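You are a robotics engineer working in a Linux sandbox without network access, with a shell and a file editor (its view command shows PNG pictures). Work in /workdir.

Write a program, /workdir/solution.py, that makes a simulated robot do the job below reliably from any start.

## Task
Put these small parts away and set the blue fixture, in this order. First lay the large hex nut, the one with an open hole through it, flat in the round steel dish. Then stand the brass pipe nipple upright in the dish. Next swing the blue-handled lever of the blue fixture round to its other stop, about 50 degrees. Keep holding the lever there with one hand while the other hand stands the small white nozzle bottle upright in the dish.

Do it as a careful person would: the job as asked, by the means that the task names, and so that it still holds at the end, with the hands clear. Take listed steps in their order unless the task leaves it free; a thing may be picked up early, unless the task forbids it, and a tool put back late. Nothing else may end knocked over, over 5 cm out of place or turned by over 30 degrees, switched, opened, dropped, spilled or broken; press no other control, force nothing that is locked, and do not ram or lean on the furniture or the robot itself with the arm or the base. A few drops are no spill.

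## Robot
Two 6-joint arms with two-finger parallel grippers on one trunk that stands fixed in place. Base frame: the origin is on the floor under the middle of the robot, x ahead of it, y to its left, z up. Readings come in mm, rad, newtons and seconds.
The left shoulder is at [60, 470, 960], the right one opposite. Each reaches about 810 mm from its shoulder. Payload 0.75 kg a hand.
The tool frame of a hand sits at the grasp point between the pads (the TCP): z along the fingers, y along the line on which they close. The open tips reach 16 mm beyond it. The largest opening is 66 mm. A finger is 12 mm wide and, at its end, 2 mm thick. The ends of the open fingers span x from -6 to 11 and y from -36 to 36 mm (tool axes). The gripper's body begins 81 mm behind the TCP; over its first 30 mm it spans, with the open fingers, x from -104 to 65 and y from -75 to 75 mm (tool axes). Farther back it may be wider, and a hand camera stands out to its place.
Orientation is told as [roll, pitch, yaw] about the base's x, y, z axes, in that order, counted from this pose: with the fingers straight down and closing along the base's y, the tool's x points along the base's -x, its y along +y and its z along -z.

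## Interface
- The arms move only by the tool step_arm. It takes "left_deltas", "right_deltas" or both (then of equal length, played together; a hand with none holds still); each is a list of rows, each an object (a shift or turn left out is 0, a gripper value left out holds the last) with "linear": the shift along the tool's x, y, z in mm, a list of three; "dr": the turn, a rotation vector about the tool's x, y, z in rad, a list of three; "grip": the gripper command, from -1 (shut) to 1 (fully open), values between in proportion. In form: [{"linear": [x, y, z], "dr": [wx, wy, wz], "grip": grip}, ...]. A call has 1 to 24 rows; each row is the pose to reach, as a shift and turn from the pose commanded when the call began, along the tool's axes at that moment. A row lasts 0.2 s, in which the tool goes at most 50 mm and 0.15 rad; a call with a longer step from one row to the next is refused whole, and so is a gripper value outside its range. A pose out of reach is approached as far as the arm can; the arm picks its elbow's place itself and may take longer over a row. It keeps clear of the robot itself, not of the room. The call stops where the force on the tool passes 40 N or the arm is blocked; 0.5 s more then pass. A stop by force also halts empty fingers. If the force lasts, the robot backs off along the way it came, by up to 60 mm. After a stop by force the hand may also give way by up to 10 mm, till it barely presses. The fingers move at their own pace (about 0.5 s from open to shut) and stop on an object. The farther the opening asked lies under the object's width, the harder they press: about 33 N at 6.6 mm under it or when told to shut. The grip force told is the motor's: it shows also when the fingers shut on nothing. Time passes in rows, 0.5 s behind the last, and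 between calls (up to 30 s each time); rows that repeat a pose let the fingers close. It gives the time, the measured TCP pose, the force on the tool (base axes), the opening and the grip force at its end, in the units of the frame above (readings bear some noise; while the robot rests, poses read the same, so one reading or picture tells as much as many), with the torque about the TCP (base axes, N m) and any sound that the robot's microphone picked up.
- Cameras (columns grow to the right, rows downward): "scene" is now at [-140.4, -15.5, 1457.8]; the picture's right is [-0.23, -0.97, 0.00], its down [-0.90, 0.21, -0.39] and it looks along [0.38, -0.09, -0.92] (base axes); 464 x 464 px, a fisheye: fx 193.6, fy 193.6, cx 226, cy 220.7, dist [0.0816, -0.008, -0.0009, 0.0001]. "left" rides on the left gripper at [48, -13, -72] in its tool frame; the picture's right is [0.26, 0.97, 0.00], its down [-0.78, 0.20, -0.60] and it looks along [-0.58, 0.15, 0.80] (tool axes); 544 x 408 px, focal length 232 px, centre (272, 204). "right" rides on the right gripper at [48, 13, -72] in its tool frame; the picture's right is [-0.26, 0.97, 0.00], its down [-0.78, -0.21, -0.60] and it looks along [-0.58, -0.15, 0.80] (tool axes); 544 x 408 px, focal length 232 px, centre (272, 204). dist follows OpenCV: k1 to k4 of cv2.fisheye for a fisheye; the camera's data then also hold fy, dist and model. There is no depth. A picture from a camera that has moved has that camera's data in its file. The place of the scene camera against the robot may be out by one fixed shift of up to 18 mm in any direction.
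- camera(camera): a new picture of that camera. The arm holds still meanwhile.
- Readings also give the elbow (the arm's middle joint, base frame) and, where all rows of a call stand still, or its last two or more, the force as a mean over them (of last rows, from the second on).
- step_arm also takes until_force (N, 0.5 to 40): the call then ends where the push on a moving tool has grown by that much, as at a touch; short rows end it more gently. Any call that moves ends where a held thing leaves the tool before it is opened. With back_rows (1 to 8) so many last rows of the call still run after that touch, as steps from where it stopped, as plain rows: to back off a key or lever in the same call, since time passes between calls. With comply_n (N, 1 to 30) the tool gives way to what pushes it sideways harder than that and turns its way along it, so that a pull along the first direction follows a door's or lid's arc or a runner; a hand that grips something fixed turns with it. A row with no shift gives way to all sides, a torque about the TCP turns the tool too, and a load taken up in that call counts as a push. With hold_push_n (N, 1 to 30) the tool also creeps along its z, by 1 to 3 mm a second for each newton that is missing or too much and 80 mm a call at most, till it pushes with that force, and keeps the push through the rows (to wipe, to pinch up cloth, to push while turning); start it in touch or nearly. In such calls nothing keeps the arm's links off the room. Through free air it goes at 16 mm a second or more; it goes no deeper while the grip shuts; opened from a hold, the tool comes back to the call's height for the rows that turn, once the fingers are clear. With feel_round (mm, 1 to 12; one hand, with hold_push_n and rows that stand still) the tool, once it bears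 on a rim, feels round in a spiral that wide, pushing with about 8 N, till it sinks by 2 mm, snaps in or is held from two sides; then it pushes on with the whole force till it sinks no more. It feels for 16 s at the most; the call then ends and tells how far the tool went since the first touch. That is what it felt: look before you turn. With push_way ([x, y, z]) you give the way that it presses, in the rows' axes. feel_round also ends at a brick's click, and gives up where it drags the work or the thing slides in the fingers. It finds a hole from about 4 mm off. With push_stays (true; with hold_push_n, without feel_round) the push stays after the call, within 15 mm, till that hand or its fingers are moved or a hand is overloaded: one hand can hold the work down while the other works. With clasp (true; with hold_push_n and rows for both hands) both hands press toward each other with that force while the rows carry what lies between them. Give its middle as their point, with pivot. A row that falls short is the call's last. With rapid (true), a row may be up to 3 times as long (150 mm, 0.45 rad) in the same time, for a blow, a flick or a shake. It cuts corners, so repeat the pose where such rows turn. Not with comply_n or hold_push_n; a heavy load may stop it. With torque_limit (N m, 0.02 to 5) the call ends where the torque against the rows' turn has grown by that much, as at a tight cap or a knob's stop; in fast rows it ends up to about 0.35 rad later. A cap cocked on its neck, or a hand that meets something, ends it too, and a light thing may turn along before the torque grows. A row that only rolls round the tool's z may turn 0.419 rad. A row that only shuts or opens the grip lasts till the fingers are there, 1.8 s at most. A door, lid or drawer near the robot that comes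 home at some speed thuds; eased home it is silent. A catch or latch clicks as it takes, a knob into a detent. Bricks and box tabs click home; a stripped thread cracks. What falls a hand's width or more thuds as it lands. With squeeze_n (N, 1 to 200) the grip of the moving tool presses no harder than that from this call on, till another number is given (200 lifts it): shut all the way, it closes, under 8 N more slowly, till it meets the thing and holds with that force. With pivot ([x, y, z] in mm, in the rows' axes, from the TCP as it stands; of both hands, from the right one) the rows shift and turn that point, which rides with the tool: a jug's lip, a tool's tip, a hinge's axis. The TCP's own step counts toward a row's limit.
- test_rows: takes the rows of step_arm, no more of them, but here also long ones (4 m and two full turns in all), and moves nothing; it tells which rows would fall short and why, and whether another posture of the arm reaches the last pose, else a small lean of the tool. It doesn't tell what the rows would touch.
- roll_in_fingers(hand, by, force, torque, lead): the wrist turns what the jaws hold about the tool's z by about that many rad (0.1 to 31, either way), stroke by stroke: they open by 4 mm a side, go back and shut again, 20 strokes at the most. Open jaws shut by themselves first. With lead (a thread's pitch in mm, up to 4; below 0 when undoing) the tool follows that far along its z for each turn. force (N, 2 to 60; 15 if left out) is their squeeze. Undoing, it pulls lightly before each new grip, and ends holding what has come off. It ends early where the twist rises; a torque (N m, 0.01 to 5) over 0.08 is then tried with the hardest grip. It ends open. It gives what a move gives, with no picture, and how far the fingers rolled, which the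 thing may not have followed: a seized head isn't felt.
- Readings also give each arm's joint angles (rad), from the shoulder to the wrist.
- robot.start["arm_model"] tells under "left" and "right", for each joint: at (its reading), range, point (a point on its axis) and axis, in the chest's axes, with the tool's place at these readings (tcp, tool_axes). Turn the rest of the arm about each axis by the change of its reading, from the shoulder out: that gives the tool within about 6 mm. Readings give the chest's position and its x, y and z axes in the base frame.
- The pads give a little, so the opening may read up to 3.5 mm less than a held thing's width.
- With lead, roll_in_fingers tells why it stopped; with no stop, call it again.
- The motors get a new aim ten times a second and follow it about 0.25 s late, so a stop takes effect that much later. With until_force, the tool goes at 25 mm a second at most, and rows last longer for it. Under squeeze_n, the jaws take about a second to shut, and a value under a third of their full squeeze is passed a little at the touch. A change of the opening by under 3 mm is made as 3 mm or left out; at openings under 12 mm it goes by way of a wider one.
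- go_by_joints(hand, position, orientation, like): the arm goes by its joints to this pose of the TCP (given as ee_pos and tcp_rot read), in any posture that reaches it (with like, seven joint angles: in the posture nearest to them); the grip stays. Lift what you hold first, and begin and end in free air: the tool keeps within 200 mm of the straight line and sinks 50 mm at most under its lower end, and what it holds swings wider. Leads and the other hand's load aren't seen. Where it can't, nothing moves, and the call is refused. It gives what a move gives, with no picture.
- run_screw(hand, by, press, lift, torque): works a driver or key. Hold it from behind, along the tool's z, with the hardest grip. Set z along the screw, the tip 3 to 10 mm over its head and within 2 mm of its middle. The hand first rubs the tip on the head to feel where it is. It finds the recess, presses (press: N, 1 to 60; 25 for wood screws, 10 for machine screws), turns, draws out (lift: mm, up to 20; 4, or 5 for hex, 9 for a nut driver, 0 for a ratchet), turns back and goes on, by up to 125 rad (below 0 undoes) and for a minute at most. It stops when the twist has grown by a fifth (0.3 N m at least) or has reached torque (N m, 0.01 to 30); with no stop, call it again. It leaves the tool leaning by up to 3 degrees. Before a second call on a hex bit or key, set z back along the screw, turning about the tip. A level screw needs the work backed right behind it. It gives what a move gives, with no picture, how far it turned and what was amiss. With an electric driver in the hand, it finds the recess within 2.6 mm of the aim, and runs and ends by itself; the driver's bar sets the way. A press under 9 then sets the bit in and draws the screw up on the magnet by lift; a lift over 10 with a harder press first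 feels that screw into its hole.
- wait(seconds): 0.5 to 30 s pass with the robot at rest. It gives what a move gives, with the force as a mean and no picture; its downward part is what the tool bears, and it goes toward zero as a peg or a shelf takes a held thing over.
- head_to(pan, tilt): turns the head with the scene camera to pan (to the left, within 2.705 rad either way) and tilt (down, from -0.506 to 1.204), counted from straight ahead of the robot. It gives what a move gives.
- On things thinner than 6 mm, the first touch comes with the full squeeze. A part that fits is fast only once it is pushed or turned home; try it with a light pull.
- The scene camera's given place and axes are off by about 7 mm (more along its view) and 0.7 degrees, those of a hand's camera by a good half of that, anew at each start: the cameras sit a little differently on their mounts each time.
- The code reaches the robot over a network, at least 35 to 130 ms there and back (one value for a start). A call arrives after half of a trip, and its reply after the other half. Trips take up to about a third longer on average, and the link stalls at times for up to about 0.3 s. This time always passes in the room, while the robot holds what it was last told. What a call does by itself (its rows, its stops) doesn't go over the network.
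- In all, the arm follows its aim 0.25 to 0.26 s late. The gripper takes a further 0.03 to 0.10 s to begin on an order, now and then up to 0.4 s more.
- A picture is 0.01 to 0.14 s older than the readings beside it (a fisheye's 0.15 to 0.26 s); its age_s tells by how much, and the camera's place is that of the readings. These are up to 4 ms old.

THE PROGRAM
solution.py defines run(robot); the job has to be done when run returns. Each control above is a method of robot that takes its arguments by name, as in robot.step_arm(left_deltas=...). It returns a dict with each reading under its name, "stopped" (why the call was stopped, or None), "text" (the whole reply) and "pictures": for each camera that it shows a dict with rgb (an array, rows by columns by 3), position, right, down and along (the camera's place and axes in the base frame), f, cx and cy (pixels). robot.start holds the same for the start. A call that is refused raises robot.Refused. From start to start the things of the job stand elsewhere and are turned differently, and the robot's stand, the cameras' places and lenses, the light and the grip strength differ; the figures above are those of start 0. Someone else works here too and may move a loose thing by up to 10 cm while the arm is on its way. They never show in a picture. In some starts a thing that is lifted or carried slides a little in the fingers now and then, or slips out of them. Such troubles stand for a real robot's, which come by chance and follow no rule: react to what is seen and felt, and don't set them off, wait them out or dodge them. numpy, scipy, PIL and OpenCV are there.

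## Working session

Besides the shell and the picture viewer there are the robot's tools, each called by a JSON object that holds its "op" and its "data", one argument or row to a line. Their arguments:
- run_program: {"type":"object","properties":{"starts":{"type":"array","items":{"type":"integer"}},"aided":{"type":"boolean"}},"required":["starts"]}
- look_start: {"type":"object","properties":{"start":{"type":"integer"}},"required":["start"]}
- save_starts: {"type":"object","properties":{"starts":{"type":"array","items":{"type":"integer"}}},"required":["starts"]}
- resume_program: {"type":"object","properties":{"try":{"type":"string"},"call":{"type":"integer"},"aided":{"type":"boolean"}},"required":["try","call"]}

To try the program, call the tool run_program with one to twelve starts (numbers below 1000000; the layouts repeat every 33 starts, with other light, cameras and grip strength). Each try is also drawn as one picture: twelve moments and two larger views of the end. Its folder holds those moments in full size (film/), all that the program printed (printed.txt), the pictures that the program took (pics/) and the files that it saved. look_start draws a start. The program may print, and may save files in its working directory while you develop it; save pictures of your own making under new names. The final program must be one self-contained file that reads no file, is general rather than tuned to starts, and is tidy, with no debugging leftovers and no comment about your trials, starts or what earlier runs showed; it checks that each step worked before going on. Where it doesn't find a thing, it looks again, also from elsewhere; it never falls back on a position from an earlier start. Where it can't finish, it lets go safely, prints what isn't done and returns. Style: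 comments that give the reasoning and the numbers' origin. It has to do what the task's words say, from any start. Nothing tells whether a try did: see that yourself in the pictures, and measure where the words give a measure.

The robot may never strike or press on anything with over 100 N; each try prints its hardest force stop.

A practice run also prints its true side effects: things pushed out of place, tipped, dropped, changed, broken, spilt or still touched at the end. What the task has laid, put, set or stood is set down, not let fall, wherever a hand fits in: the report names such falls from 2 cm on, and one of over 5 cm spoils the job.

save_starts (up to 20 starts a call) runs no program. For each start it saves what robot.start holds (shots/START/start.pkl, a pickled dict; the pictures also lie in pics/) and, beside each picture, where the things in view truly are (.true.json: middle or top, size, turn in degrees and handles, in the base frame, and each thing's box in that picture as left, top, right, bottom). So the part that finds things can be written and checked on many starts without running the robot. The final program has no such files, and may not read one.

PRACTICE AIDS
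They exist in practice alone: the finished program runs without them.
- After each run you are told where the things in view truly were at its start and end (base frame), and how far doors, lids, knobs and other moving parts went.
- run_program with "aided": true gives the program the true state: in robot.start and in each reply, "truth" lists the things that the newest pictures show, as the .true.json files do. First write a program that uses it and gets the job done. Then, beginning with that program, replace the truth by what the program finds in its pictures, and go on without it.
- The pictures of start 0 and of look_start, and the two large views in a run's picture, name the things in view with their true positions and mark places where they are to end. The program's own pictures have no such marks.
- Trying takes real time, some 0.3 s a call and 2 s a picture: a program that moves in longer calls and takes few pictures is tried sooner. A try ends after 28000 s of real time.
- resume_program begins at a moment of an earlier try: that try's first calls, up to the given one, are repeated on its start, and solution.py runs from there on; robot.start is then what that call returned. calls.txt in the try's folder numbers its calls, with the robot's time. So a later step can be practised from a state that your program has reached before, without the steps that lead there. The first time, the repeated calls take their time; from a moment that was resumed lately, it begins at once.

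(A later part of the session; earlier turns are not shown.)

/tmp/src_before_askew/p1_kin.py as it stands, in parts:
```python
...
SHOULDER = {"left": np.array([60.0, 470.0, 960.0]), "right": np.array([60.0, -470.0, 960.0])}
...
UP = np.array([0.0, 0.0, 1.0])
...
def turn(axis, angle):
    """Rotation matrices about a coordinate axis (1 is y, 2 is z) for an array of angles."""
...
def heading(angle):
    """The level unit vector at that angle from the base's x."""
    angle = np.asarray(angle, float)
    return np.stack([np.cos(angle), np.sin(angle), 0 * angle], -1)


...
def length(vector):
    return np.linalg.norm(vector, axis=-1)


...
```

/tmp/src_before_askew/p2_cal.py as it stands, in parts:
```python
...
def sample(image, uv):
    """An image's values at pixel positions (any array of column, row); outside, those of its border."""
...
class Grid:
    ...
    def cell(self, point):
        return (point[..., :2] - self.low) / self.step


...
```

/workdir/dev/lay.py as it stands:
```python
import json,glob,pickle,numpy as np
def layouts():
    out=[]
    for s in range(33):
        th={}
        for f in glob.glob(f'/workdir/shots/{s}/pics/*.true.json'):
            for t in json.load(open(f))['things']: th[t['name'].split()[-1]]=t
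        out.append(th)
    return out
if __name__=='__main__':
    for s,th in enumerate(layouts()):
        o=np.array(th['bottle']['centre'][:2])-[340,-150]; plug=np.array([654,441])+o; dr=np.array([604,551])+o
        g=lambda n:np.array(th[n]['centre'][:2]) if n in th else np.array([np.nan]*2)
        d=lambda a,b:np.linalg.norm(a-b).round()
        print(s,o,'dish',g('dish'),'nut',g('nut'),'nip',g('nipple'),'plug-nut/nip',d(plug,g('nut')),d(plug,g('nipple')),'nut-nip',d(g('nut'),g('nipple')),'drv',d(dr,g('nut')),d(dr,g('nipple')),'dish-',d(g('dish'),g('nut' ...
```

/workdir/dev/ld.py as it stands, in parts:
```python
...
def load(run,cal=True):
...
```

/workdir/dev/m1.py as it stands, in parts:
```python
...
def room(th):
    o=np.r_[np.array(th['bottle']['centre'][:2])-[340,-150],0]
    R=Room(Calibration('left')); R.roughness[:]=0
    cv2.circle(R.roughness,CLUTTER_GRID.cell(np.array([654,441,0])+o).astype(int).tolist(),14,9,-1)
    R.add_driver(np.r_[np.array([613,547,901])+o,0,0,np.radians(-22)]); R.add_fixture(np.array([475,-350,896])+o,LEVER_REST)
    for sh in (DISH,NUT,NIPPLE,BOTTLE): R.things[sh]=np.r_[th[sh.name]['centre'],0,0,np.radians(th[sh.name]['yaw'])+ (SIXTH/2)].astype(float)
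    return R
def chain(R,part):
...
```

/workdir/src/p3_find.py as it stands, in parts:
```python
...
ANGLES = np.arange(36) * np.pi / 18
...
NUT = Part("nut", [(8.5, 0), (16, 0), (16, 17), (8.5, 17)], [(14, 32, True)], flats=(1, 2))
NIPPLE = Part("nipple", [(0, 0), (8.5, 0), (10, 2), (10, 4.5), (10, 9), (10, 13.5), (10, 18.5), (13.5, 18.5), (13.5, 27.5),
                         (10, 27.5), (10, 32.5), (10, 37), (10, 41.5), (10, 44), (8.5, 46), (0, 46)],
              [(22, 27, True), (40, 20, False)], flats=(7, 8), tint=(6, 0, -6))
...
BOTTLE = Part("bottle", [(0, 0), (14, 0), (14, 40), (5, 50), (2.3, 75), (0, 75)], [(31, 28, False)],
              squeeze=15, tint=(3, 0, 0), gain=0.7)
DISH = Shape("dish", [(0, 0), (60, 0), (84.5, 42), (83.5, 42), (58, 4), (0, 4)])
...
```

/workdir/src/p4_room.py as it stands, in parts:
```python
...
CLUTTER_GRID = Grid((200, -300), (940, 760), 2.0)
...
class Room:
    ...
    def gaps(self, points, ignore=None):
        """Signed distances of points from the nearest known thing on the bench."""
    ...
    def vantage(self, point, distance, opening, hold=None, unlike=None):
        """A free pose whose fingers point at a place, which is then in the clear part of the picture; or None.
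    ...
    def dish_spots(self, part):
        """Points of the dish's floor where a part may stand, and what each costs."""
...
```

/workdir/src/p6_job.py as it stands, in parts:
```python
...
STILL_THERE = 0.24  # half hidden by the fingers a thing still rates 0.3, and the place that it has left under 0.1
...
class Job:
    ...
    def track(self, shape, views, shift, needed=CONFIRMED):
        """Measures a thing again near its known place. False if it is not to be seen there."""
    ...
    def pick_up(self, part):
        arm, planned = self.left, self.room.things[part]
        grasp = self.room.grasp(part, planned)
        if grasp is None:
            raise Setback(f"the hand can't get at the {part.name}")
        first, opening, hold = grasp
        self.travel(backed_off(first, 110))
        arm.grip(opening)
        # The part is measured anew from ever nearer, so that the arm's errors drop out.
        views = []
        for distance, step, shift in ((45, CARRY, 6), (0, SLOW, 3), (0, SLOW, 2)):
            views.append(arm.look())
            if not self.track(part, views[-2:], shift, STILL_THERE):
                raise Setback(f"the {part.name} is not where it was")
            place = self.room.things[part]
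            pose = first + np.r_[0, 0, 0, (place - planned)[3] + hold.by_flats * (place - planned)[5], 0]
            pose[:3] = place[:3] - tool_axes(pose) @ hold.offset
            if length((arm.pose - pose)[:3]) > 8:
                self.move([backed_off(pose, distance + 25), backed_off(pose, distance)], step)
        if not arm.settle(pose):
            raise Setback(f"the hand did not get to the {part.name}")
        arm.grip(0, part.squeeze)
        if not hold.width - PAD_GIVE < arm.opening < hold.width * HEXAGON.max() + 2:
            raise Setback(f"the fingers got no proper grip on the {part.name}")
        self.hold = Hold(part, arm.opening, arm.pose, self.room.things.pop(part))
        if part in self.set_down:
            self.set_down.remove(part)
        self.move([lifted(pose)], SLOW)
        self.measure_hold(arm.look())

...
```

View /workdir/v/a.png

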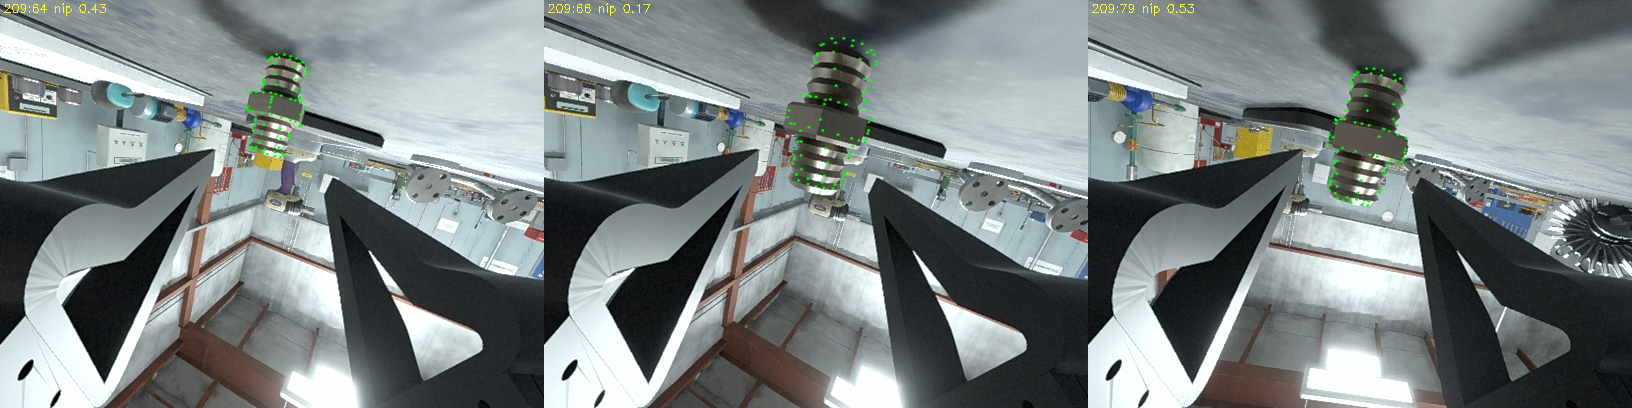

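```bash
cd /workdir; python3 - <<'E'
p='src/p6_job.py'; s=open(p).read()
s=s.replace('''            if not self.track(part, views[-2:], shift, STILL_THERE):
''','''            # Two views tell the distance better, but the arm's play may keep them from agreeing.
            if not any(self.track(part, views[-count:], shift, STILL_THERE) for count in (2, 1)):
''')
open(p,'w').write(s)
E
cat > dev/m4.py <<'E'
exec(open("/workdir/dev/m1.py").read().split("\nif __name__")[0])
rng=np.random.default_rng(int(sys.argv[1])); L=[t for t in layouts() if 'nut' in t and 'nipple' in t]; t0=time.time(); n=collections=0; cnt={}
while time.time()-t0<float(sys.argv[2]):
    s=rng.integers(len(L)); R=room(L[s]); who=[NUT,NIPPLE,DISH,BOTTLE][rng.integers(4)]
    a=R.things.pop(who)
    for _ in range(200):
        b=a+np.r_[rng.uniform(50,100)*heading(rng.uniform(0,7)),0,0,0]
        ring=b[:3]+(who.reach+8)*heading(ANGLES)
        if who is BOTTLE:
            m,yw,h=R.ledges[0]
            if (np.abs((ring-m)@turn(2,yw))<h)[:,:2].all() and R.gaps(ring).min()>-25: break
        elif R.gaps(ring+UP*(19 if who is DISH else 0)).min()>2 and ring[:,0].min()>270+a[0]*0 and length((b[:3]-SHOULDER['left']))<795 and sample(R.roughness,CLUTTER_GRID.cell(ring)).max()<1: break
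    else: continue
    R.things[who]=b; res=[]; good=True
    for part in ((who,) if who is not DISH else (NUT,NIPPLE,BOTTLE)):
        if who is not DISH:
            for p in (NUT,NIPPLE):
                if p is part: break
                sp,c=R.dish_spots(p); R.things[p]=np.r_[sp[c.argmin()]+p.height/2*UP,0,0,0]
        v=R.vantage(R.things[part],125,66)
        r,out=chain(R,part); res+=out; good&=r and v is not None and not any('NOWAY' in o for o in out)
    c=cnt.setdefault(who.name,[0,0,0]); c[0]+=1; c[1]+=not good; c[2]+=len(res)>(3 if who is DISH else 1)
    if not good: print('BAD',s,who.name,a[:2],b[:2].round(),'d%.0f'%length((b[:3]-SHOULDER['left'])),*res,flush=True)
print(cnt)
E
(python3 dev/m4.py 1 480 > /tmp/m_a.txt 2>&1 &  python3 dev/m4.py 2 480 > /tmp/m_b.txt 2>&1; wait); cat /tmp/m_a.txt /tmp/m_b.txt | cut -c1-200
```

```text
BAD 14 nipple [749. 574.] [690. 601.] d646 NOGRASP
BAD 10 nut [706. 205.] [805. 210.] d793 NOGRASP
BAD 12 nipple [708. 492.] [708. 575.] d659 NOGRASP
{'dish': [62, 0, 0], 'bottle': [68, 0, 0], 'nipple': [73, 2, 0], 'nut': [71, 1, 0]}
BAD 10 nipple [774. 453.] [730. 493.] d673 NOGRASP
BAD 10 nipple [774. 453.] [784. 526.] d728 NOGRASP
BAD 10 nut [706. 205.] [800. 216.] d786 NOGRASP
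BAD 10 nipple [774. 453.] [832. 499.] d775 NOGRASP
{'nipple': [70, 3, 0], 'nut': [68, 1, 1], 'dish': [64, 0, 0], 'bottle': [65, 0, 0]}
```

```bash
cd /workdir; cat > dev/k8.py <<'E'
import pickle,glob,re,numpy as np
out=[]
for f in sorted(glob.glob('runs/01[2-9]_*/trace.txt')+glob.glob('runs/0[2-9]*/trace.txt')):
    L=open(f).read().splitlines(); sw=[l for l in L if 'SWUNG' in l]
    if not sw: continue
    c=int(sw[0].split()[0]); log=pickle.load(open(f.replace('trace.txt','log.pkl'),'rb')); a=[]
    for i,e in enumerate(log[c:],c):
        if e[0]=='step_arm' and e[2]['right_width']>40: break
        a+=[t['now'] for t in e[2].get('truth') or [] if 'swing arm' in t['name']]
    end=[t['now'] for e in log[-3:] for t in e[2].get('truth') or [] if 'swing arm' in t['name']]
    out.append('%s sw%s n%d %s end%s'%(f[6:8]+'_'+f[14:-10],sw[0].split()[-1],len(sw),(min(a),max(a)) if a else '-',end[-1:]))
print(*out,sep=' | ')
E
python3 dev/k8.py
```

```text
12_13 sw49.7 n1 (50.0, 50.0) end[50.0] | 12_14 sw50.6 n1 (50.0, 50.0) end[50.0] | 12_2 sw51.5 n1 (50.0, 50.0) end[50.0] | 12_4 sw51.0 n1 (50.0, 50.0) end[50.0] | 12_6 sw50.6 n1 (50.0, 50.0) end[50.0] | 12_8 sw50.8 n1 (50.0, 50.0) end[50.0] | 13_12 sw51.0 n1 (50.0, 50.0) end[50.0] | 13_15 sw50.4 n1 (50.0, 50.0) end[50.0] | 13_16 sw51.5 n1 (50.0, 50.0) end[50.0] | 13_17 sw51.2 n1 (50.0, 50.0) end[50.0] | 13_18 sw50.2 n1 (50.0, 50.0) end[50.0] | 13_25 sw50.9 n1 (50.0, 50.0) end[50.0] | 13_28 sw50.5 n1 (50.0, 50.0) end[50.0] | 13_31 sw50.6 n1 (50.0, 50.0) end[50.0] | 14_11 sw50.9 n1 (50.0, 50.0) end[50.0] | 14_19 sw51.4 n1 (50.0, 50.0) end[50.0] | 14_23 sw52.0 n1 (48.6, 49.7) end[46.1] | 14_27 sw50.6 n1 (50.0, 50.0) end[50.0] | 14_30 sw51.1 n1 (50.0, 50.0) end[50.0] | 14_45 sw50.8 n1 (50.0, 50.0) end[50.0] | 14_64 sw50.4 n1 (50.0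, 50.0) end[50.0] | 14_7 sw51.0 n1 (50.0, 50.0) end[50.0] | 15_10 sw51.5 n1 (50.0, 50.0) end[50.0] | 15_20 sw50.3 n1 (50.0, 50.0) end[50.0] | 15_21 sw50.6 n1 (50.0, 50.0) end[50.0] | 15_22 sw51.5 n1 (50.0, 50.0) end[50.0] | 15_24 sw50.5 n1 (49.8, 50.0) end[50.0] | 15_26 sw51.3 n1 (50.0, 50.0) end[50.0] | 15_29 sw52.4 n1 (50.0, 50.0) end[50.0] | 15_32 sw50.7 n1 (50.0, 50.0) end[50.0] | 15_34 sw51.1 n1 (50.0, 50.0) end[50.0] | 15_36 sw51.5 n1 (50.0, 50.0) end[50.0] | 15_38 sw52.4 n1 (50.0, 50.0) end[50.0] | 15_9 sw52.2 n1 (50.0, 50.0) end[50.0] | 16_33 sw52.1 n1 (50.0, 50.0) end[50.0] | 16_35 sw50.3 n1 (50.0, 50.0) end[50.0] | 16_37 sw51.2 n1 (50.0, 50.0) end[50.0] | 16_39 sw52.2 n1 (50.0, 50.0) end[50.0] | 16_40 sw50.6 n1 (50.0, 50.0) end[50.0] | 16_42 sw50.7 n1 (50.0, 50.0) end[50.0] | 16_43 sw51.6 n1 (50.0, 50.0) end[50.0] | 16_44 sw50.3 n1 (50.0, 50.0) end[50.0] | 17_47 sw51.2 n1 (50.0, 50.0) end[50.0] | 17_48 sw50.9 n1 (50.0, 50.0) end[50.0] | 17_50 sw51.9 n1 (50.0, 50.0) end[50.0] | 17_52 sw51.4 n1 (50.0, 50.0) end[50.0] | 17_53 sw51.0 n1 (50.0, 50.0) end[50.0] | 18_46 sw50.7 n1 (50.0, 50.0) end[50.0] | 18_49 sw51.7 n1 (50.0, 50.0) end[50.0] | 18_51 sw50.9 n1 (50.0, 50.0) end[50.0] | 18_53 sw51.0 n1 (50.0, 50.0) end[50.0] | 19_54 sw51.2 n1 (50.0, 50.0) end[50.0] | 19_55 sw51.4 n1 (50.0, 50.0) end[50.0] | 19_56 sw50.9 n1 (50.0, 50.0) end[50.0] | 19_57 sw49.7 n1 (50.0, 50.0) end[50.0] | 19_58 sw50.4 n1 (50.0, 50.0) end[50.0] | 19_59 sw51.5 n1 (50.0, 50.0) end[50.0] | 19_60 sw51.9 n1 (50.0, 50.0) end[50.0] | 19_61 sw51.3 n1 (50.0, 50.0) end[50.0] | 20_200 sw51.6 n1 - end[] | 20_201 sw51.3 n1 - end[] | 20_202 sw50.5 n1 - end[] | 20_203 sw51.4 n1 - end[] | 20_204 sw52.0 n1 - end[] | 20_205 sw51.5 n1 - end[] | 20_206 sw50.6 n1 - end[] | 20_207 sw51.7 n1 - end[] | 20_208 sw51.6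 n1 - end[] | 20_210 sw51.0 n1 - end[] | 20_211 sw49.6 n1 - end[] | 21_209 sw50.2 n1 (50.0, 50.0) end[50.0]
```

```bash
cd /workdir && ls src dev && wc -l src/* && cat dev/mk.sh && cat src/p1_kin.py
```

```text
dev:
a1.py
a2.py
a3.py
a4.py
a5.py
a6.py
a7.py
a8.py
an.py
b1.py
b2.py
b3.py
b4.py
b5.py
b6.py
b7.py
b8.py
b9.py
c1.py
c2.py
c3.py
c4.py
c5.py
cache_007_start18.pkl
cache_007_start23.pkl
cache_007_start8.pkl
cand_011_start1.pkl
cand_011_start3.pkl
cand_011_start5.pkl
cand_012_start13.pkl
cand_012_start14.pkl
cand_012_start2.pkl
cand_012_start4.pkl
cand_012_start6.pkl
cand_012_start8.pkl
cand_013_start12.pkl
cand_013_start15.pkl
cand_013_start16.pkl
cand_013_start17.pkl
cand_013_start18.pkl
cand_013_start25.pkl
cand_013_start28.pkl
cand_013_start31.pkl
d1.py
d2.py
d3.py
d4.py
d5.py
d6.py
d7.py
e1.py
e2.py
e3.py
e4.py
e5.py
f1.py
f2.py
f3.py
feat0.pkl
feat1.pkl
fing.py
g.sh
g1.py
h1.py
h2.py
k1.py
k2.py
k3.py
k4.py
k5.py
k6.py
k7.py
k8.py
kin.py
lay.py
ld.py
lib0.py
m1.py
m2.py
m3.py
m4.py
mk.sh
rec.py
s1.py
s2.py
sfm.py
t1.py

src:
p1_kin.py
p2_cal.py
p3_find.py
p4_room.py
p5_arm.py
p6_job.py
  101 src/p1_kin.py
  260 src/p2_cal.py
  248 src/p3_find.py
  328 src/p4_room.py
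  128 src/p5_arm.py
  501 src/p6_job.py
 1566 total
cd /workdir; cat src/p*.py > solution.py; [ "$1" = final ] || cat dev/rec.py >> solution.py; python3 -c "import ast;ast.parse(open('solution.py').read())"
import itertools

import cv2
import numpy as np
from scipy.optimize import least_squares
from scipy.spatial.transform import Rotation

# --------------------------------------------------------------------------------------
# Kinematics. Lengths are in mm and angles in rad, in the base frame unless told otherwise.
# --------------------------------------------------------------------------------------

SHOULDER = {"left": np.array([60.0, 470.0, 960.0]), "right": np.array([60.0, -470.0, 960.0])}
# Link lengths as arm_model gives them; the upper arm is cranked against its joint's zero.
UPPER_ARM, CRANK, FOREARM, HAND_LENGTH = 305.85, 0.196, 300.0, 199.7
# Turns the readings (without the dummy third joint) into the angles that are used here.
JOINT_SIGN = {"left": np.array([-1, 1, 1, -1, 1, -1]), "right": np.ones(6)}
FINGERS_DOWN = np.diag([-1.0, 1.0, -1.0])
UP = np.array([0.0, 0.0, 1.0])
FULL_OPENING = 66.0


def turn(axis, angle):
    """Rotation matrices about a coordinate axis (1 is y, 2 is z) for an array of angles."""
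    angle = np.asarray(angle, float)
    i, j = (axis + 1) % 3, (axis + 2) % 3
    m = np.zeros(angle.shape + (3, 3))
    m[..., axis, axis] = 1
    m[..., i, i] = m[..., j, j] = np.cos(angle)
    m[..., j, i] = np.sin(angle)
    m[..., i, j] = -np.sin(angle)
    return m


def wrap(angle, period=2 * np.pi):
    return (angle + period / 2) % period - period / 2


def heading(angle):
    """The level unit vector at that angle from the base's x."""
    angle = np.asarray(angle, float)
    return np.stack([np.cos(angle), np.sin(angle), 0 * angle], -1)


def bearing(vector):
    return np.arctan2(vector[..., 1], vector[..., 0])


def length(vector):
    return np.linalg.norm(vector, axis=-1)


def tool_axes(pose):
    """A pose is (x, y, z, yaw, tilt): the fingers close along a level line and lean from
    straight down by tilt toward the heading yaw, with the camera on their underside."""
    return turn(2, pose[..., 3]) @ turn(1, -pose[..., 4]) @ FINGERS_DOWN


def as_pose(tcp, axes):
    yaw = np.arctan2(-axes[0, 1], axes[1, 1])
    return np.r_[tcp, yaw, np.arctan2(axes[:, 2] @ heading(yaw), -axes[2, 2])]


def raised(pose, height):
    return pose + np.array([0, 0, height, 0, 0])


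def backed_off(pose, distance):
    """The pose drawn back along its own fingers."""
    return np.concatenate([pose[..., :3] - distance * tool_axes(pose)[..., 2], pose[..., 3:]], -1)


def unwound(side, pose):
    """The pose with its yaw within half a turn of the arm's own heading, as the wrist can take it."""
    ahead = bearing(pose[..., :3] - SHOULDER[side])
    return np.concatenate([pose[..., :3], (ahead + wrap(pose[..., 3] - ahead))[..., None], pose[..., 4:]], -1)


def forward(side, q):
    """TCP, tool axes, elbow and wrist for joint angles q."""
    waist = turn(2, q[..., 0])
    elbow = SHOULDER[side] + UPPER_ARM * (waist @ turn(1, q[..., 1] + CRANK))[..., 2]
    forearm = waist @ turn(1, q[..., 1] + q[..., 2])
    wrist = elbow + FOREARM * forearm[..., 2]
    axes = forearm @ turn(2, q[..., 3]) @ turn(1, q[..., 4]) @ turn(2, q[..., 5])
    return wrist + HAND_LENGTH * axes[..., 2], axes, elbow, wrist


def inverse(side, tcp, axes):
    """Joint angles with the elbow up; a wrist out of reach gives a straight arm."""
    w = tcp - HAND_LENGTH * axes[..., 2] - SHOULDER[side]
    waist = np.arctan2(w[..., 1], w[..., 0])
    bend = np.arccos(np.clip((length(w) ** 2 - UPPER_ARM ** 2 - FOREARM ** 2)
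                             / (2 * UPPER_ARM * FOREARM), -1, 1))
    upper = (np.arctan2(length(w[..., :2]), w[..., 2])
             - np.arctan2(FOREARM * np.sin(bend), UPPER_ARM + FOREARM * np.cos(bend)))
    m = np.swapaxes(turn(2, waist) @ turn(1, upper + bend), -1, -2) @ axes
    return np.stack([waist, upper - CRANK, bend + CRANK, np.arctan2(m[..., 1, 2], m[..., 0, 2]),
                     np.arccos(np.clip(m[..., 2, 2], -1, 1)),
                     np.arctan2(m[..., 2, 1], -m[..., 2, 0])], -1)
```

```bash
cd /workdir && cat src/p2_cal.py
```

```text
# --------------------------------------------------------------------------------------
# Cameras and self-calibration. The joint readings are off by a few degrees, which turns
# the hand's camera too. These offsets are found from the bench's speckled top, which has
# to lie in one level plane in all pictures; the camera's seat is found from the fingertips.
# --------------------------------------------------------------------------------------

BENCH_GUESS = 880.0  # height of the workbench; only the first guess, it is then measured
# The left camera's nominal place and axes (columns: right, down, along) in the tool frame.
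CAMERA_PLACE = np.array([48.2, -12.8, -72.8])
CAMERA_AXES = Rotation.from_matrix([[0.2560, -0.7758, -0.5767], [0.9667, 0.2054, 0.1528],
                                    [0.0, -0.5966, 0.8025]]).as_matrix()
# The tip of the open +y finger as the camera sees it (tool frame): a point on its outer
# edge, the two corners of its end, and a point on its inner edge.
FINGERTIP = np.array([[13.8, 43.3, -6.6], [8.9, 33.2, 17.2], [-0.9, 32.7, 15.9], [-9.6, 35.0, -9.0]])
# Further corners of that finger; with the tip they enclose all that it hides.
FINGER_ROOT = np.array([[26, 54, -40], [-26, 36, -52], [-30, 60, -52], [26, 34, -40], [15, 56, -52.0]])
BLUE = (-1, 0, 1)  # weights of log red, green and blue: 0 on grey, about 1 on the fixture and its lever


def sample(image, uv):
    """An image's values at pixel positions (any array of column, row); outside, those of its border."""
    if np.iscomplexobj(image):
        return sample(image.view(np.float32).reshape(*image.shape, 2), uv).view(np.complex64)[..., 0]
    flat = np.clip(uv, -1, 2000).astype(np.float32).reshape(-1, 1, 2)
    # OpenCV's remap takes fewer than 2 ** 15 rows at a time.
    values = [cv2.remap(image, flat[k:k + 30000], None, cv2.INTER_LINEAR, borderMode=cv2.BORDER_REPLICATE)
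              for k in range(0, len(flat), 30000)]
    return np.concatenate(values).reshape(np.shape(uv)[:-1] + image.shape[2:])


def smooth(image, sigma):
    return cv2.GaussianBlur(image, (0, 0), sigma)


class View:
    """A picture of a hand's camera, with that camera's pose as the calibration gives it."""

    def __init__(self, picture, calibration, opening):
        self.rgb = np.asarray(picture["rgb"], np.float32)
        self.size = self.rgb.shape[1::-1]
        self.focal = float(picture["f"])
        self.centre = np.array([picture["cx"], picture["cy"]], float)
        # Edges are weighed on a log scale, which makes them independent of the exposure.
        self.log = np.log(self.rgb.mean(2) + 10)
        self.calibration, self.opening, self.fields = calibration, opening, {}
        self.clear = np.ones(self.log.shape, np.float32)
        told = Rotation.from_matrix(np.transpose([picture["right"], picture["down"], picture["along"]])).as_matrix()
        tool = told @ calibration.nominal_axes.T
        self.reading = inverse(calibration.side, picture["position"] - tool @ calibration.nominal_place, tool)
        self.update()

    def update(self):
        """Takes over the newest calibration and masks what the fingers hide."""
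        self.tcp, self.tool, self.place, self.axes = self.calibration.camera(self.reading)
        self.clear[:] = 1
        for sign in (1, -1):
            finger = (np.r_[FINGERTIP, FINGER_ROOT] - [0, (FULL_OPENING - self.opening) / 2, 0]) * [1, sign, 1]
            outline = self.project(self.tcp + finger @ self.tool.T)
            cv2.fillConvexPoly(self.clear, cv2.convexHull(np.round(outline).astype(np.int32)), 0)
        self.clear = cv2.erode(self.clear, np.ones((7, 7), np.uint8), borderValue=0)

    def project(self, points):
        c = (points - self.place) @ self.axes
        return self.centre + self.focal * c[..., :2] / np.maximum(c[..., 2:], 1e-3)

    def pixels_per_mm(self, points):
        return self.focal / length(points[..., :3] - self.place)

    def visible(self, uv):
        """1 where a pixel lies in the picture and beside the fingers, else 0."""
        return sample(self.clear, uv) > 0.5

    def tinted(self, weights):
        """A weighted sum of the logs of red, green and blue."""
        if weights not in self.fields:
            self.fields[weights] = smooth(np.log(self.rgb + 10) @ np.float32(weights), 0.8)
        return self.fields[weights]

    def blue(self):
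        """1 where the picture is as blue as the fixture; its own greyest quarter tells the colour cast."""
        if "blue" not in self.fields:
            self.fields["blue"] = np.float32(self.tinted(BLUE) > np.percentile(self.tinted(BLUE), 25) + 0.45)
        return self.fields["blue"]

    def ground(self, uv, z):
        """Where the pixels' rays meet the height z."""
        ray = np.concatenate([(uv - self.centre) / self.focal, np.ones(np.shape(uv)[:-1] + (1,))], -1) @ self.axes.T
        return self.place + ray * ((z - self.place[2]) / np.minimum(ray[..., 2:], -1e-3))

    def from_above(self, image, grid, z):
        """The image redrawn as a map of the plane at height z, and where that map is valid."""
        uv = self.project(grid.points(z))
        return sample(image, uv), self.visible(uv)


class Grid:
    """A level raster; its columns run along x and its rows along y."""

    def __init__(self, low, high, step):
        self.low, self.step = np.array(low[:2], float), step
        self.shape = tuple(((np.array(high[:2]) - self.low) / step + 1).astype(int)[::-1])

    def points(self, z):
        rows, columns = np.indices(self.shape)
        return np.dstack([self.low[0] + columns * self.step, self.low[1] + rows * self.step,
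                          np.full(self.shape, z)])

    def point(self, cell, z):
        xy = self.low + np.asarray(cell) * self.step
        return np.concatenate([xy, np.full(xy.shape[:-1] + (1,), z)], -1)

    def cell(self, point):
        return (point[..., :2] - self.low) / self.step


BENCH_GRID = Grid((180, -300), (980, 760), 1.0)  # all of the bench that the hands can reach


def bench_texture(view, bench):
    """The bench's speckles (1 to 6 mm in size) from above, and where they can be seen."""
    image, valid = view.from_above(smooth(view.log, 0.6), BENCH_GRID, bench)
    # Beyond about 60 degrees from the vertical the speckles smear out.
    valid &= length(BENCH_GRID.points(0)[..., :2] - view.place[:2]) < 1.9 * (view.place[2] - bench)
    # The fixture's mottled blue plates and printed white paper are level too, but lie higher.
    white = cv2.morphologyEx((view.rgb.min(2) > 225).astype(np.uint8), cv2.MORPH_OPEN, np.ones((3, 3), np.uint8))
    valid &= view.from_above(view.blue() + cv2.dilate(white, np.ones((11, 11), np.uint8)), BENCH_GRID, bench)[0] < 0.5
    weight = valid.astype(np.float32)
    fine, coarse = (smooth(image * weight, s) / (smooth(weight, s) + 1e-4) for s in (1.0, 5.0))
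    # Clipping keeps the strong edges of things on the bench from outweighing the speckles.
    return np.clip(fine - coarse, -0.06, 0.06) * weight, valid


class Calibration:
    """What the readings of one arm have to be corrected by."""

    def __init__(self, side):
        self.side = side
        # Unknowns and their expected spread: six joint offsets (mostly in the wrist), the elbow's
        # sag at a level forearm, the camera's turn on its mount, and the level's height.
        self.spread = np.array([0.012, 0.012, 0.015, 0.07, 0.04, 0.03, 0.015, 0.005, 0.005, 0.005, 12.0])
        self.level_guess = BENCH_GUESS
        mirror = np.diag([1, 1 if side == "left" else -1, 1])
        self.nominal_place = mirror @ CAMERA_PLACE
        self.nominal_axes = mirror @ CAMERA_AXES * [mirror[1, 1], 1, 1]
        self.mount = self.nominal_place.copy()
        self.unknowns = np.zeros(len(self.spread))
        self.views, self.matches = [], []

    @property
    def level(self):
        """The height of the level on which the matched points lie."""
        return self.level_guess + self.unknowns[10]

    def offsets(self, q, unknowns=None):
        """True minus read joint angles."""
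        unknowns = self.unknowns if unknowns is None else unknowns
        sag = unknowns[6] * (np.sin(q[..., 1] + q[..., 2]) - 0.95)
        return unknowns[:6] + sag[..., None] * np.eye(6)[2]

    def camera(self, reading, unknowns=None):
        """True TCP, tool axes, camera place and camera axes at a joint reading."""
        unknowns = self.unknowns if unknowns is None else unknowns
        tcp, tool, _, _ = forward(self.side, reading + self.offsets(reading, unknowns))
        askew = Rotation.from_rotvec(unknowns[7:10]).as_matrix()
        return tcp, tool, tcp + tool @ self.mount, tool @ askew @ self.nominal_axes

    def find_mount(self, views):
        """Shifts the camera on the hand till the fingertips' outline lies on dark-to-light edges."""
        points, inward = [], []
        for sign in (1, -1):
            tip = FINGERTIP * [1, sign, 1]
            for a, b, count in zip(tip, tip[1:], (10, 5, 10)):
                points.append(a + (b - a) * np.linspace(0.1, 0.9, count)[:, None])
                inward += [sign] * count
        along = np.concatenate([np.gradient(p, axis=0) for p in points])
        points, inward = np.concatenate(points), np.array(inward)

        def pixels(p, mounts):
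            c = (p - mounts[..., None, :]) @ self.nominal_axes
            return views[0].centre + views[0].focal * c[..., :2] / c[..., 2:]

        tangent = pixels(points + 0.1 * along, self.mount) - pixels(points, self.mount)
        outward = tangent[:, ::-1] * [-1, 1] * (inward / length(tangent))[:, None]
        # The fingers stand still in the picture while the background changes, so the mean shows them best.
        image = smooth(np.mean([v.rgb.max(2) for v in views], 0), 0.7)
        mount = self.nominal_place
        for reach, step, gap in ((12, 1.0, 2.0), (1.5, 0.25, 1.0)):
            span = np.arange(-reach, reach + 0.01, step)
            mounts = mount + np.array(list(itertools.product(span, repeat=3)))
            uv = pixels(points, mounts)
            outside, inside = sample(image, uv + gap * outward), sample(image, uv - gap * outward)
            contrast = (outside - inside) / (sample(image, uv + 5 * outward) + 10)
            mount = mounts[np.argmax(np.minimum(contrast, 0.6).mean(1))]
        self.mount = mount

    def add(self, view):
        """Matches a picture's bench with the two most alike earlier ones, and solves anew."""
        view.update()
        texture, valid = bench_texture(view, self.level)
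        alike = sorted(self.views, key=lambda v: length(v.place - view.place) + 150 * length(v.axes[:, 2] - view.axes[:, 2]))
        self.views.append(view)
        for other in alike[:2]:
            here, there = self.match(texture, valid, *bench_texture(other, self.level))
            if len(here):
                self.matches.append((len(self.views) - 1, view.project(BENCH_GRID.point(here, self.level)),
                                     self.views.index(other), other.project(BENCH_GRID.point(there, self.level))))
        if self.matches:
            self.solve()

    @staticmethod
    def match(texture, valid, other, other_valid, half=14, search=20):
        """Cells of two bench maps that show the same speckles."""
        both = cv2.erode((valid & other_valid).astype(np.uint8), np.ones((2 * half + 1,) * 2, np.uint8))
        edge = half + search
        stride = max(8, int(np.sqrt(both.sum() / 250)))  # about 250 patches are plenty
        here, there = [], []
        for row, column in edge + stride * np.argwhere(both[edge:-edge:stride, edge:-edge:stride]):
            fit = cv2.matchTemplate(other[row - edge:row + edge + 1, column - edge:column + edge + 1],
                                    texture[row - half:row + half + 1, column - half:column + half + 1],
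                                    cv2.TM_CCOEFF_NORMED)
            _, best, _, (x, y) = cv2.minMaxLoc(fit)
            if best > 0.45 and 0 < x < 2 * search and 0 < y < 2 * search:
                # A parabola through the peak gives the fraction of a cell.
                peak = [(a - c) / (2 * (a + c - 2 * best) - 1e-9)
                        for a, c in ((fit[y, x - 1], fit[y, x + 1]), (fit[y - 1, x], fit[y + 1, x]))]
                here.append((column, row))
                there.append((column + x - search + peak[0], row + y - search + peak[1]))
        here, there = np.array(here, float), np.array(there, float)
        if len(here) >= 12:
            # Only points of one plane agree on a homography; that drops the things on the bench.
            _, agree = cv2.findHomography(here, there, cv2.RANSAC, 0.7)
            if agree is not None and agree.sum() >= 12:
                return here[agree.ravel() > 0], there[agree.ravel() > 0]
        return [], []

    def solve(self):
        readings = np.array([v.reading for v in self.views])
        first = np.concatenate([np.full(len(m[1]), m[0]) for m in self.matches])
        second = np.concatenate([np.full(len(m[3]), m[2]) for m in self.matches])
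        focal, centre = self.views[0].focal, self.views[0].centre
        rays = (np.concatenate([m[1] for m in self.matches]) - centre) / focal
        rays = np.c_[rays, np.ones(len(rays))]
        seen = np.concatenate([m[3] for m in self.matches])
        # The points of one pair share the pose's own noise, so a pair counts as ten points at the most.
        weight = np.concatenate([np.full(len(m[1]), np.sqrt(10 / (len(m[1]) + 30))) for m in self.matches])[:, None]

        def misfit(scaled):
            unknowns = scaled * self.spread
            _, _, place, axes = self.camera(readings, unknowns)
            ray = np.einsum("nij,nj->ni", axes[first], rays)
            point = place[first] + ray * ((self.level_guess + unknowns[10] - place[first, 2]) / ray[:, 2])[:, None]
            c = np.einsum("ni,nij->nj", point - place[second], axes[second])
            error = (centre + focal * c[:, :2] / c[:, 2:] - seen) / 0.5  # good to half a pixel
            return np.r_[(weight * error / (1 + (error / 2) ** 2) ** 0.25).ravel(), scaled]

        self.unknowns = least_squares(misfit, self.unknowns / self.spread, max_nfev=30).x * self.spread
        for view in self.views:
            view.update()
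```

```bash
cd /workdir && cat src/p3_find.py
```

```text
# --------------------------------------------------------------------------------------
# Finding things. All that matters here is round or hexagonal about one axis, so one matcher
# serves: it lays a thing's outline over the picture and asks whether edges run along it.
# A thing's place is (x, y, z of its middle, azimuth and lean of its axis, spin about it).
# --------------------------------------------------------------------------------------

SIXTH = np.pi / 3
ANGLES = np.arange(36) * np.pi / 18
HEXAGON = 1 / np.cos(wrap(ANGLES, SIXTH))  # radius at each angle over that of the flats


def body_axes(place):
    return turn(2, place[..., 3]) @ turn(1, place[..., 4]) @ turn(2, place[..., 5])


def unit(vector):
    return vector / (length(vector)[..., None] + 1e-9)


class Shape:
    """A body given by its section: (radius, height) corners, counter-clockwise. It is round, but
    for the corners listed in `flats`, whose radius is scaled by `plan`. `tint` weighs log red,
    green and blue so that the thing surely stands out from its surroundings by 1, and `gain`
    brings its ratings to the common scale."""

    def __init__(self, name, section, flats=(), plan=HEXAGON, tint=None, gain=1.0):
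        self.name, self.tint, self.gain = name, tint, gain
        self.spins = [0] if not flats else ANGLES[:6:2] if plan is HEXAGON else ANGLES[:18]
        section = np.array(section, float)
        self.radius, self.height = section.max(0)
        self.reach = self.radius * (HEXAGON.max() if flats else 1)  # out to the corners
        self.reversible = all((r, self.height - h) in map(tuple, section) for r, h in section)  # its ends are alike
        wide = section[section[:, 0] > 0.7 * self.radius, 1] - self.height / 2
        self.core = np.linspace(wide.min(), wide.max(), 9)[1:-1, None] * UP  # where its colour is taken
        radii = np.outer(section[:, 0], np.ones(36))
        radii[list(flats)] *= plan
        corners = radii[..., None] * heading(ANGLES) + (section[:, 1, None, None] - self.height / 2) * UP
        around, along = np.roll(corners, -1, 1) - corners, np.roll(corners, -1, 0) - corners
        normals = unit(np.cross(around + np.roll(around, -1, 0), along))
        # Pieces of edge: middle, extent, and the normals of the two faces that meet there.
        pieces = [(corners + around / 2, around, normals, np.roll(normals, 1, 0))]
        pieces += [(corners + along * (k + 0.5) / 8, along / 8, normals, np.roll(normals, 1, 1)) for k in range(8)]
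        self.middles, self.extents, self.faces, self.other_faces = (
            np.concatenate([piece[n].reshape(-1, 3) for piece in pieces]) for n in range(4))
        # A fold between two visible faces shows less surely than the rim against the background.
        # A section's corner on a straight wall stands for the line of a thread.
        bend = np.sum(self.faces * self.other_faces, 1)
        self.folds = np.where(bend < 0.85, 0.7, 0.35 * (bend > 0.999) * (np.arange(len(bend)) < radii.size))
        self.solid = np.zeros((int(2 * self.height) + 8, int(2 * self.radius) + 8), np.uint8)  # two cells a mm
        cv2.fillPoly(self.solid, [np.round(2 * section).astype(np.int32) + [0, 2]], 1)

    def outline(self, place, eye, count):
        """Evenly spread points and directions (body frame) of the edges that show from eye."""
        sight = unit((eye - place[:3]) @ body_axes(place) - self.middles)
        facing, other = np.einsum("ij,ij->i", self.faces, sight), np.einsum("ij,ij->i", self.other_faces, sight)
        weight = np.where(facing * other < 0, 1.0, self.folds * (facing > 0))
        chosen = np.flatnonzero(weight)
        ray = self.middles[chosen, None] + sight[chosen, None] * np.arange(2.5, 90, 1.2)[:, None]
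        rows = np.clip(2 * ray[..., 2] + self.height + 2.5, 0, self.solid.shape[0] - 1).astype(int)
        columns = np.clip(2 * np.hypot(ray[..., 0], ray[..., 1]) + 1.5, 0, self.solid.shape[1] - 1).astype(int)
        hidden = self.solid[rows, columns].any(1)
        total = np.cumsum(weight[chosen] * length(np.cross(self.extents[chosen], sight[chosen])) * ~hidden)
        chosen = chosen[np.searchsorted(total, (np.arange(count) + 0.5) / count * total[-1])]
        return self.middles[chosen], unit(self.extents[chosen])

    def upright(self, floor):
        """The places (x and y left open) that stand for all ways of standing on a floor."""
        return [np.array([0, 0, floor + self.height / 2, 0, 0, spin]) for spin in self.spins]

    def lying(self, floor):
        """The same for lying on its side."""
        return [np.array([0, 0, floor + self.radius, azimuth, np.pi / 2, 0]) for azimuth in ANGLES[:18 if self.reversible else 36]]


def edge_field(view, blur):
    """Per pixel a complex number: twice the angle of the gradient, and how plain the edge is (0 to 1)."""
    if blur not in view.fields:
        image = smooth(np.log(view.rgb + 10), 0.7 * blur)
        gradient = (cv2.Sobel(image, -1, 1, 0) + 1j * cv2.Sobel(image, -1, 0, 1)) * (blur / 8)
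        squared = (gradient ** 2).mean(2)
        real, imaginary, power = (smooth(a, 0.6 * blur) for a in (squared.real, squared.imag, (np.abs(gradient) ** 2).mean(2)))
        # Measuring against the strongest gradient nearby makes the field peak on the edge itself.
        power = (power + cv2.dilate(power, np.ones((2 * blur + 1,) * 2, np.uint8))) / 2
        # The bench's speckles have gradients of about 0.01 a pixel; three times that counts half.
        view.fields[blur] = ((real + 1j * imaginary) / (power + 0.03 ** 2)).astype(np.complex64)
    return view.fields[blur]


class Template:
    """A shape's outline as a view shows it at one place; it rates places near that one."""

    def __init__(self, shape, view, place, count):
        self.shape, self.view = shape, view
        self.points, directions = shape.outline(place, view.place, count)
        uv, ahead, core = (view.project(place[:3] + p @ body_axes(place).T)
                           for p in (self.points, self.points + directions, shape.core))
        tangent = (ahead - uv) @ [1, 1j] + 1e-9
        self.wanted = -np.conj(tangent) / tangent
        # All directions count alike, or any hatching would pass for a thread.
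        self.weights = 1 / np.sum((1 + np.outer(self.wanted, np.conj(self.wanted)).real) ** 2, 1)
        self.weights /= self.weights.sum()
        # Points a little outside the outline, all round, tell the colour of the surroundings.
        middle = view.project(place[:3])
        rays = heading(np.arange(12) * np.pi / 6)[:, :2]
        outermost = uv[np.argmax(uv @ rays.T, 0)]
        self.halo, self.core = outermost + rays * (2.5 + 3 * view.pixels_per_mm(place)) - middle, core - middle

    def fit(self, places, blur):
        """How well the picture's edges follow the outline, up to 1. What can't be seen counts a little against it."""
        uv = self.view.project(places[:, None, :3] + self.points @ np.swapaxes(body_axes(places), -1, -2))
        seen = self.view.visible(uv) * self.weights
        match = (sample(edge_field(self.view, blur), uv) * self.wanted).real
        return (match * seen).sum(1) / (0.8 * seen.sum(1) + 0.2)

    def stands_out(self, places):
        """0 to 1: how plainly the thing's own colour shows there and not round about."""
        if self.shape.tint is None:
            return np.zeros(len(places))
        tint = self.view.tinted(self.shape.tint)
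        middles = self.view.project(places[:, None, :3])
        core, halo = (np.sort(np.where(self.view.visible(middles + o) > 0, sample(tint, middles + o), -99), 1)
                      for o in (self.core, self.halo))
        # Not the very highest of each, so that a glint inside or a neighbour outside does no harm.
        return np.clip(core[:, -3] - halo[:, -2], 0, 1) * (halo[:, -6] > -99)

    def rating(self, places, blur):
        """The fit; for a thing with a colour of its own, raised where that shows and lowered where not."""
        share = 1.0 if self.shape.tint is None else 0.6 + 0.9 * self.stands_out(places)
        if isinstance(self.shape, Part):  # none of them is blue
            share *= 1 - sample(self.view.blue(), self.view.project(places[:, None, :3]) + self.core).mean(1)
        return self.fit(places, blur) * share * self.shape.gain


def blur_for(shape, view, place):
    """The blur (1, 2 or 4 pixels) at which the thing is some 25 blurs wide."""
    pixels = min(2 * shape.radius, 70) * view.pixels_per_mm(place)
    return int(2 ** np.clip(np.round(np.log2(pixels / 25)), 0, 2))


def refine(shape, views, place, spread):
    """The place nearby that fits the views best; spread is how far each of its numbers may be off."""
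    random = np.random.default_rng(0)
    start, spread = place, np.array(spread, float)
    for stage, shrink in enumerate((1, 0.7, 0.45, 0.3, 0.2, 0.12, 0.07, 0.04)):
        if stage % 2 == 0:
            templates = [Template(shape, view, place, 100) for view in views]
        places = place + shrink * spread * np.r_[np.zeros((1, 6)), random.normal(size=(100, 6))]
        fit = np.mean([t.fit(places, max(blur_for(shape, t.view, place) >> stage // 3, 1)) for t in templates], 0)
        fit -= 0.01 * np.sum(((places - start) / (spread + 1e-9)) ** 2, 1)
        place = places[np.argsort(-fit)[:3]].mean(0)
    return place


def fit_at(shape, view, place):
    return Template(shape, view, place, 100).fit(place[None], 1)[0]


def rating_at(shape, view, place):
    return Template(shape, view, place, 100).rating(place[None], 1)[0]


def search(shape, view, rests, allowed):
    """(rating, place) of the best matches in a picture, best first. `rests` are the ways in
    which the thing may rest, and `allowed` tells for points whether it may be there."""
    rough = []
    for rest, corner in itertools.product(rests, itertools.product(range(0, view.size[0], 48), range(0, view.size[1], 48))):
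        # Within a tile the thing looks much the same, so one template is slid over it.
        blur = blur_for(shape, view, view.ground(np.add(corner, 24.0), rest[2]))
        uv = np.add(corner, np.mgrid[0:48:2 * blur, 0:48:2 * blur].reshape(2, -1).T)
        middles = view.ground(uv, rest[2])
        pixels = 2 * shape.radius * view.pixels_per_mm(middles)
        middles = middles[allowed(middles) & (pixels > 12) & (pixels < 500) & (view.visible(uv) > 0)]
        if len(middles):
            places = np.c_[middles, np.tile(rest[3:], (len(middles), 1))]
            rating = Template(shape, view, places.mean(0), 48).rating(places, blur)
            rough.append((rating.max(), places[rating.argmax()], 2 * blur / view.pixels_per_mm(middles[0])))
    found = []
    for _, place, stride in sorted(rough, key=lambda entry: -entry[0])[:8]:
        turning = [0.12, 0, 0] if place[4] else [0, 0, 0.2 * (len(shape.spins) > 1)]
        place = refine(shape, [view], place, [stride, stride, 1.5, *turning])
        found.append((rating_at(shape, view, place), place))
    return sorted(found, key=lambda entry: -entry[0])


class Part(Shape):
    """A thing to be put away. `grips` lists where the pads' middle may go: (height on the part,
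    its width there, whether that is across flats). `squeeze` limits the grip force (N)."""

    def __init__(self, name, section, grips, squeeze=200, **looks):
        super().__init__(name, section, **looks)
        self.grips, self.squeeze = grips, squeeze


# Sizes as measured in close pictures of the parts. The grips leave the fingertips 6 mm over the floor.
NUT = Part("nut", [(8.5, 0), (16, 0), (16, 17), (8.5, 17)], [(14, 32, True)], flats=(1, 2))
NIPPLE = Part("nipple", [(0, 0), (8.5, 0), (10, 2), (10, 4.5), (10, 9), (10, 13.5), (10, 18.5), (13.5, 18.5), (13.5, 27.5),
                         (10, 27.5), (10, 32.5), (10, 37), (10, 41.5), (10, 44), (8.5, 46), (0, 46)],
              [(22, 27, True), (40, 20, False)], flats=(7, 8), tint=(6, 0, -6))
# A plastic bottle with a nozzle is held lightly, so that nothing is squeezed out. Being white and
# smooth it has the plainest outline of all, so more is asked of a match.
BOTTLE = Part("bottle", [(0, 0), (14, 0), (14, 40), (5, 50), (2.3, 75), (0, 75)], [(31, 28, False)],
              squeeze=15, tint=(3, 0, 0), gain=0.7)
DISH = Shape("dish", [(0, 0), (60, 0), (84.5, 42), (83.5, 42), (58, 4), (0, 4)])
# The lever's steel rod, from the rim of its hub on, and its blue grip.
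LEVER = Shape("lever", [(0, 0), (8.5, 0), (8.5, 56), (12, 56), (14, 58), (14, 137), (12, 139), (0, 139)], tint=(-2, 0, 2))
HUB_TO_LEVER = 93.0  # from the pivot to the middle of that shape
LEVER_HEIGHT = 16.0  # of its axis over the bench
# The battery on which the impact driver stands: 122 by 80 mm, with rounded corners.
BATTERY = Shape("battery", [(0, 0), (40, 0), (40, 42), (0, 42)], flats=(1, 2),
                plan=((np.cos(ANGLES) * 40 / 61) ** 10 + np.sin(ANGLES) ** 10) ** -0.1)


def find_lever(view, z):
    """(rating, place) of the lever at about that height: a blue bar of its grip's size, with the rod at one end."""
    grid = Grid((300, -750), (850, -50), 1.5)
    blue, valid = view.from_above(view.blue(), grid, z)
    found = []
    for contour in cv2.findContours(np.uint8(valid & (blue > 0.5)), cv2.RETR_EXTERNAL, cv2.CHAIN_APPROX_SIMPLE)[0]:
        cell, sides, degrees = cv2.minAreaRect(contour)
        if 18 < min(sides) * grid.step < 50 and 60 < max(sides) * grid.step < 130:
            along = np.radians(degrees + 90 * (sides[1] > sides[0]))
            for azimuth in (wrap(along), wrap(along + np.pi)):
                middle = grid.point(cell, z) - LEVER.core[:, 2].mean() * heading(azimuth)
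                place = refine(LEVER, [view], np.r_[middle, azimuth, np.pi / 2, 0], [4, 4, 3, 0.04, 0, 0])
                # A camera that is turned by some degrees from its reading sees the lever leaning and too near or far.
                place = refine(LEVER, [view], place, [4, 4, 6, 0.02, 0.04, 0])
                found.append((rating_at(LEVER, view, place), place))
    return max(found, key=lambda entry: entry[0], default=(0, None))


def find_driver(view, bench):
    """(rating, place) of the impact driver's battery: a box with the purple grip over it."""
    # Purple is the one colour with less green than red and blue; the median takes out the colour cast.
    red, blue = (tint - np.median(tint) for tint in (view.tinted((1, -1, 0)), view.tinted((0, -1, 1))))
    purple = smooth((np.minimum(red, blue) > 0.15) * view.clear, 3.0)

    def over_battery(points):  # the grip is purple from about 100 to 170 mm over the bench
        return sample(purple, view.project(points + 100 * UP))

    found = search(BATTERY, view, BATTERY.upright(bench), lambda p: (p[:, 0] < 900) & (over_battery(p) > 0.15))
    if not found:
        return 0, None
    rating, place = found[0]
    # The grip stands over the battery's rear half, which tells where the nose points.
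    ahead, behind = over_battery(place[:3] + np.outer([30, -30], body_axes(place)[:, 0]))
    return rating, place + np.r_[np.zeros(5), np.pi * (ahead > behind)]
```

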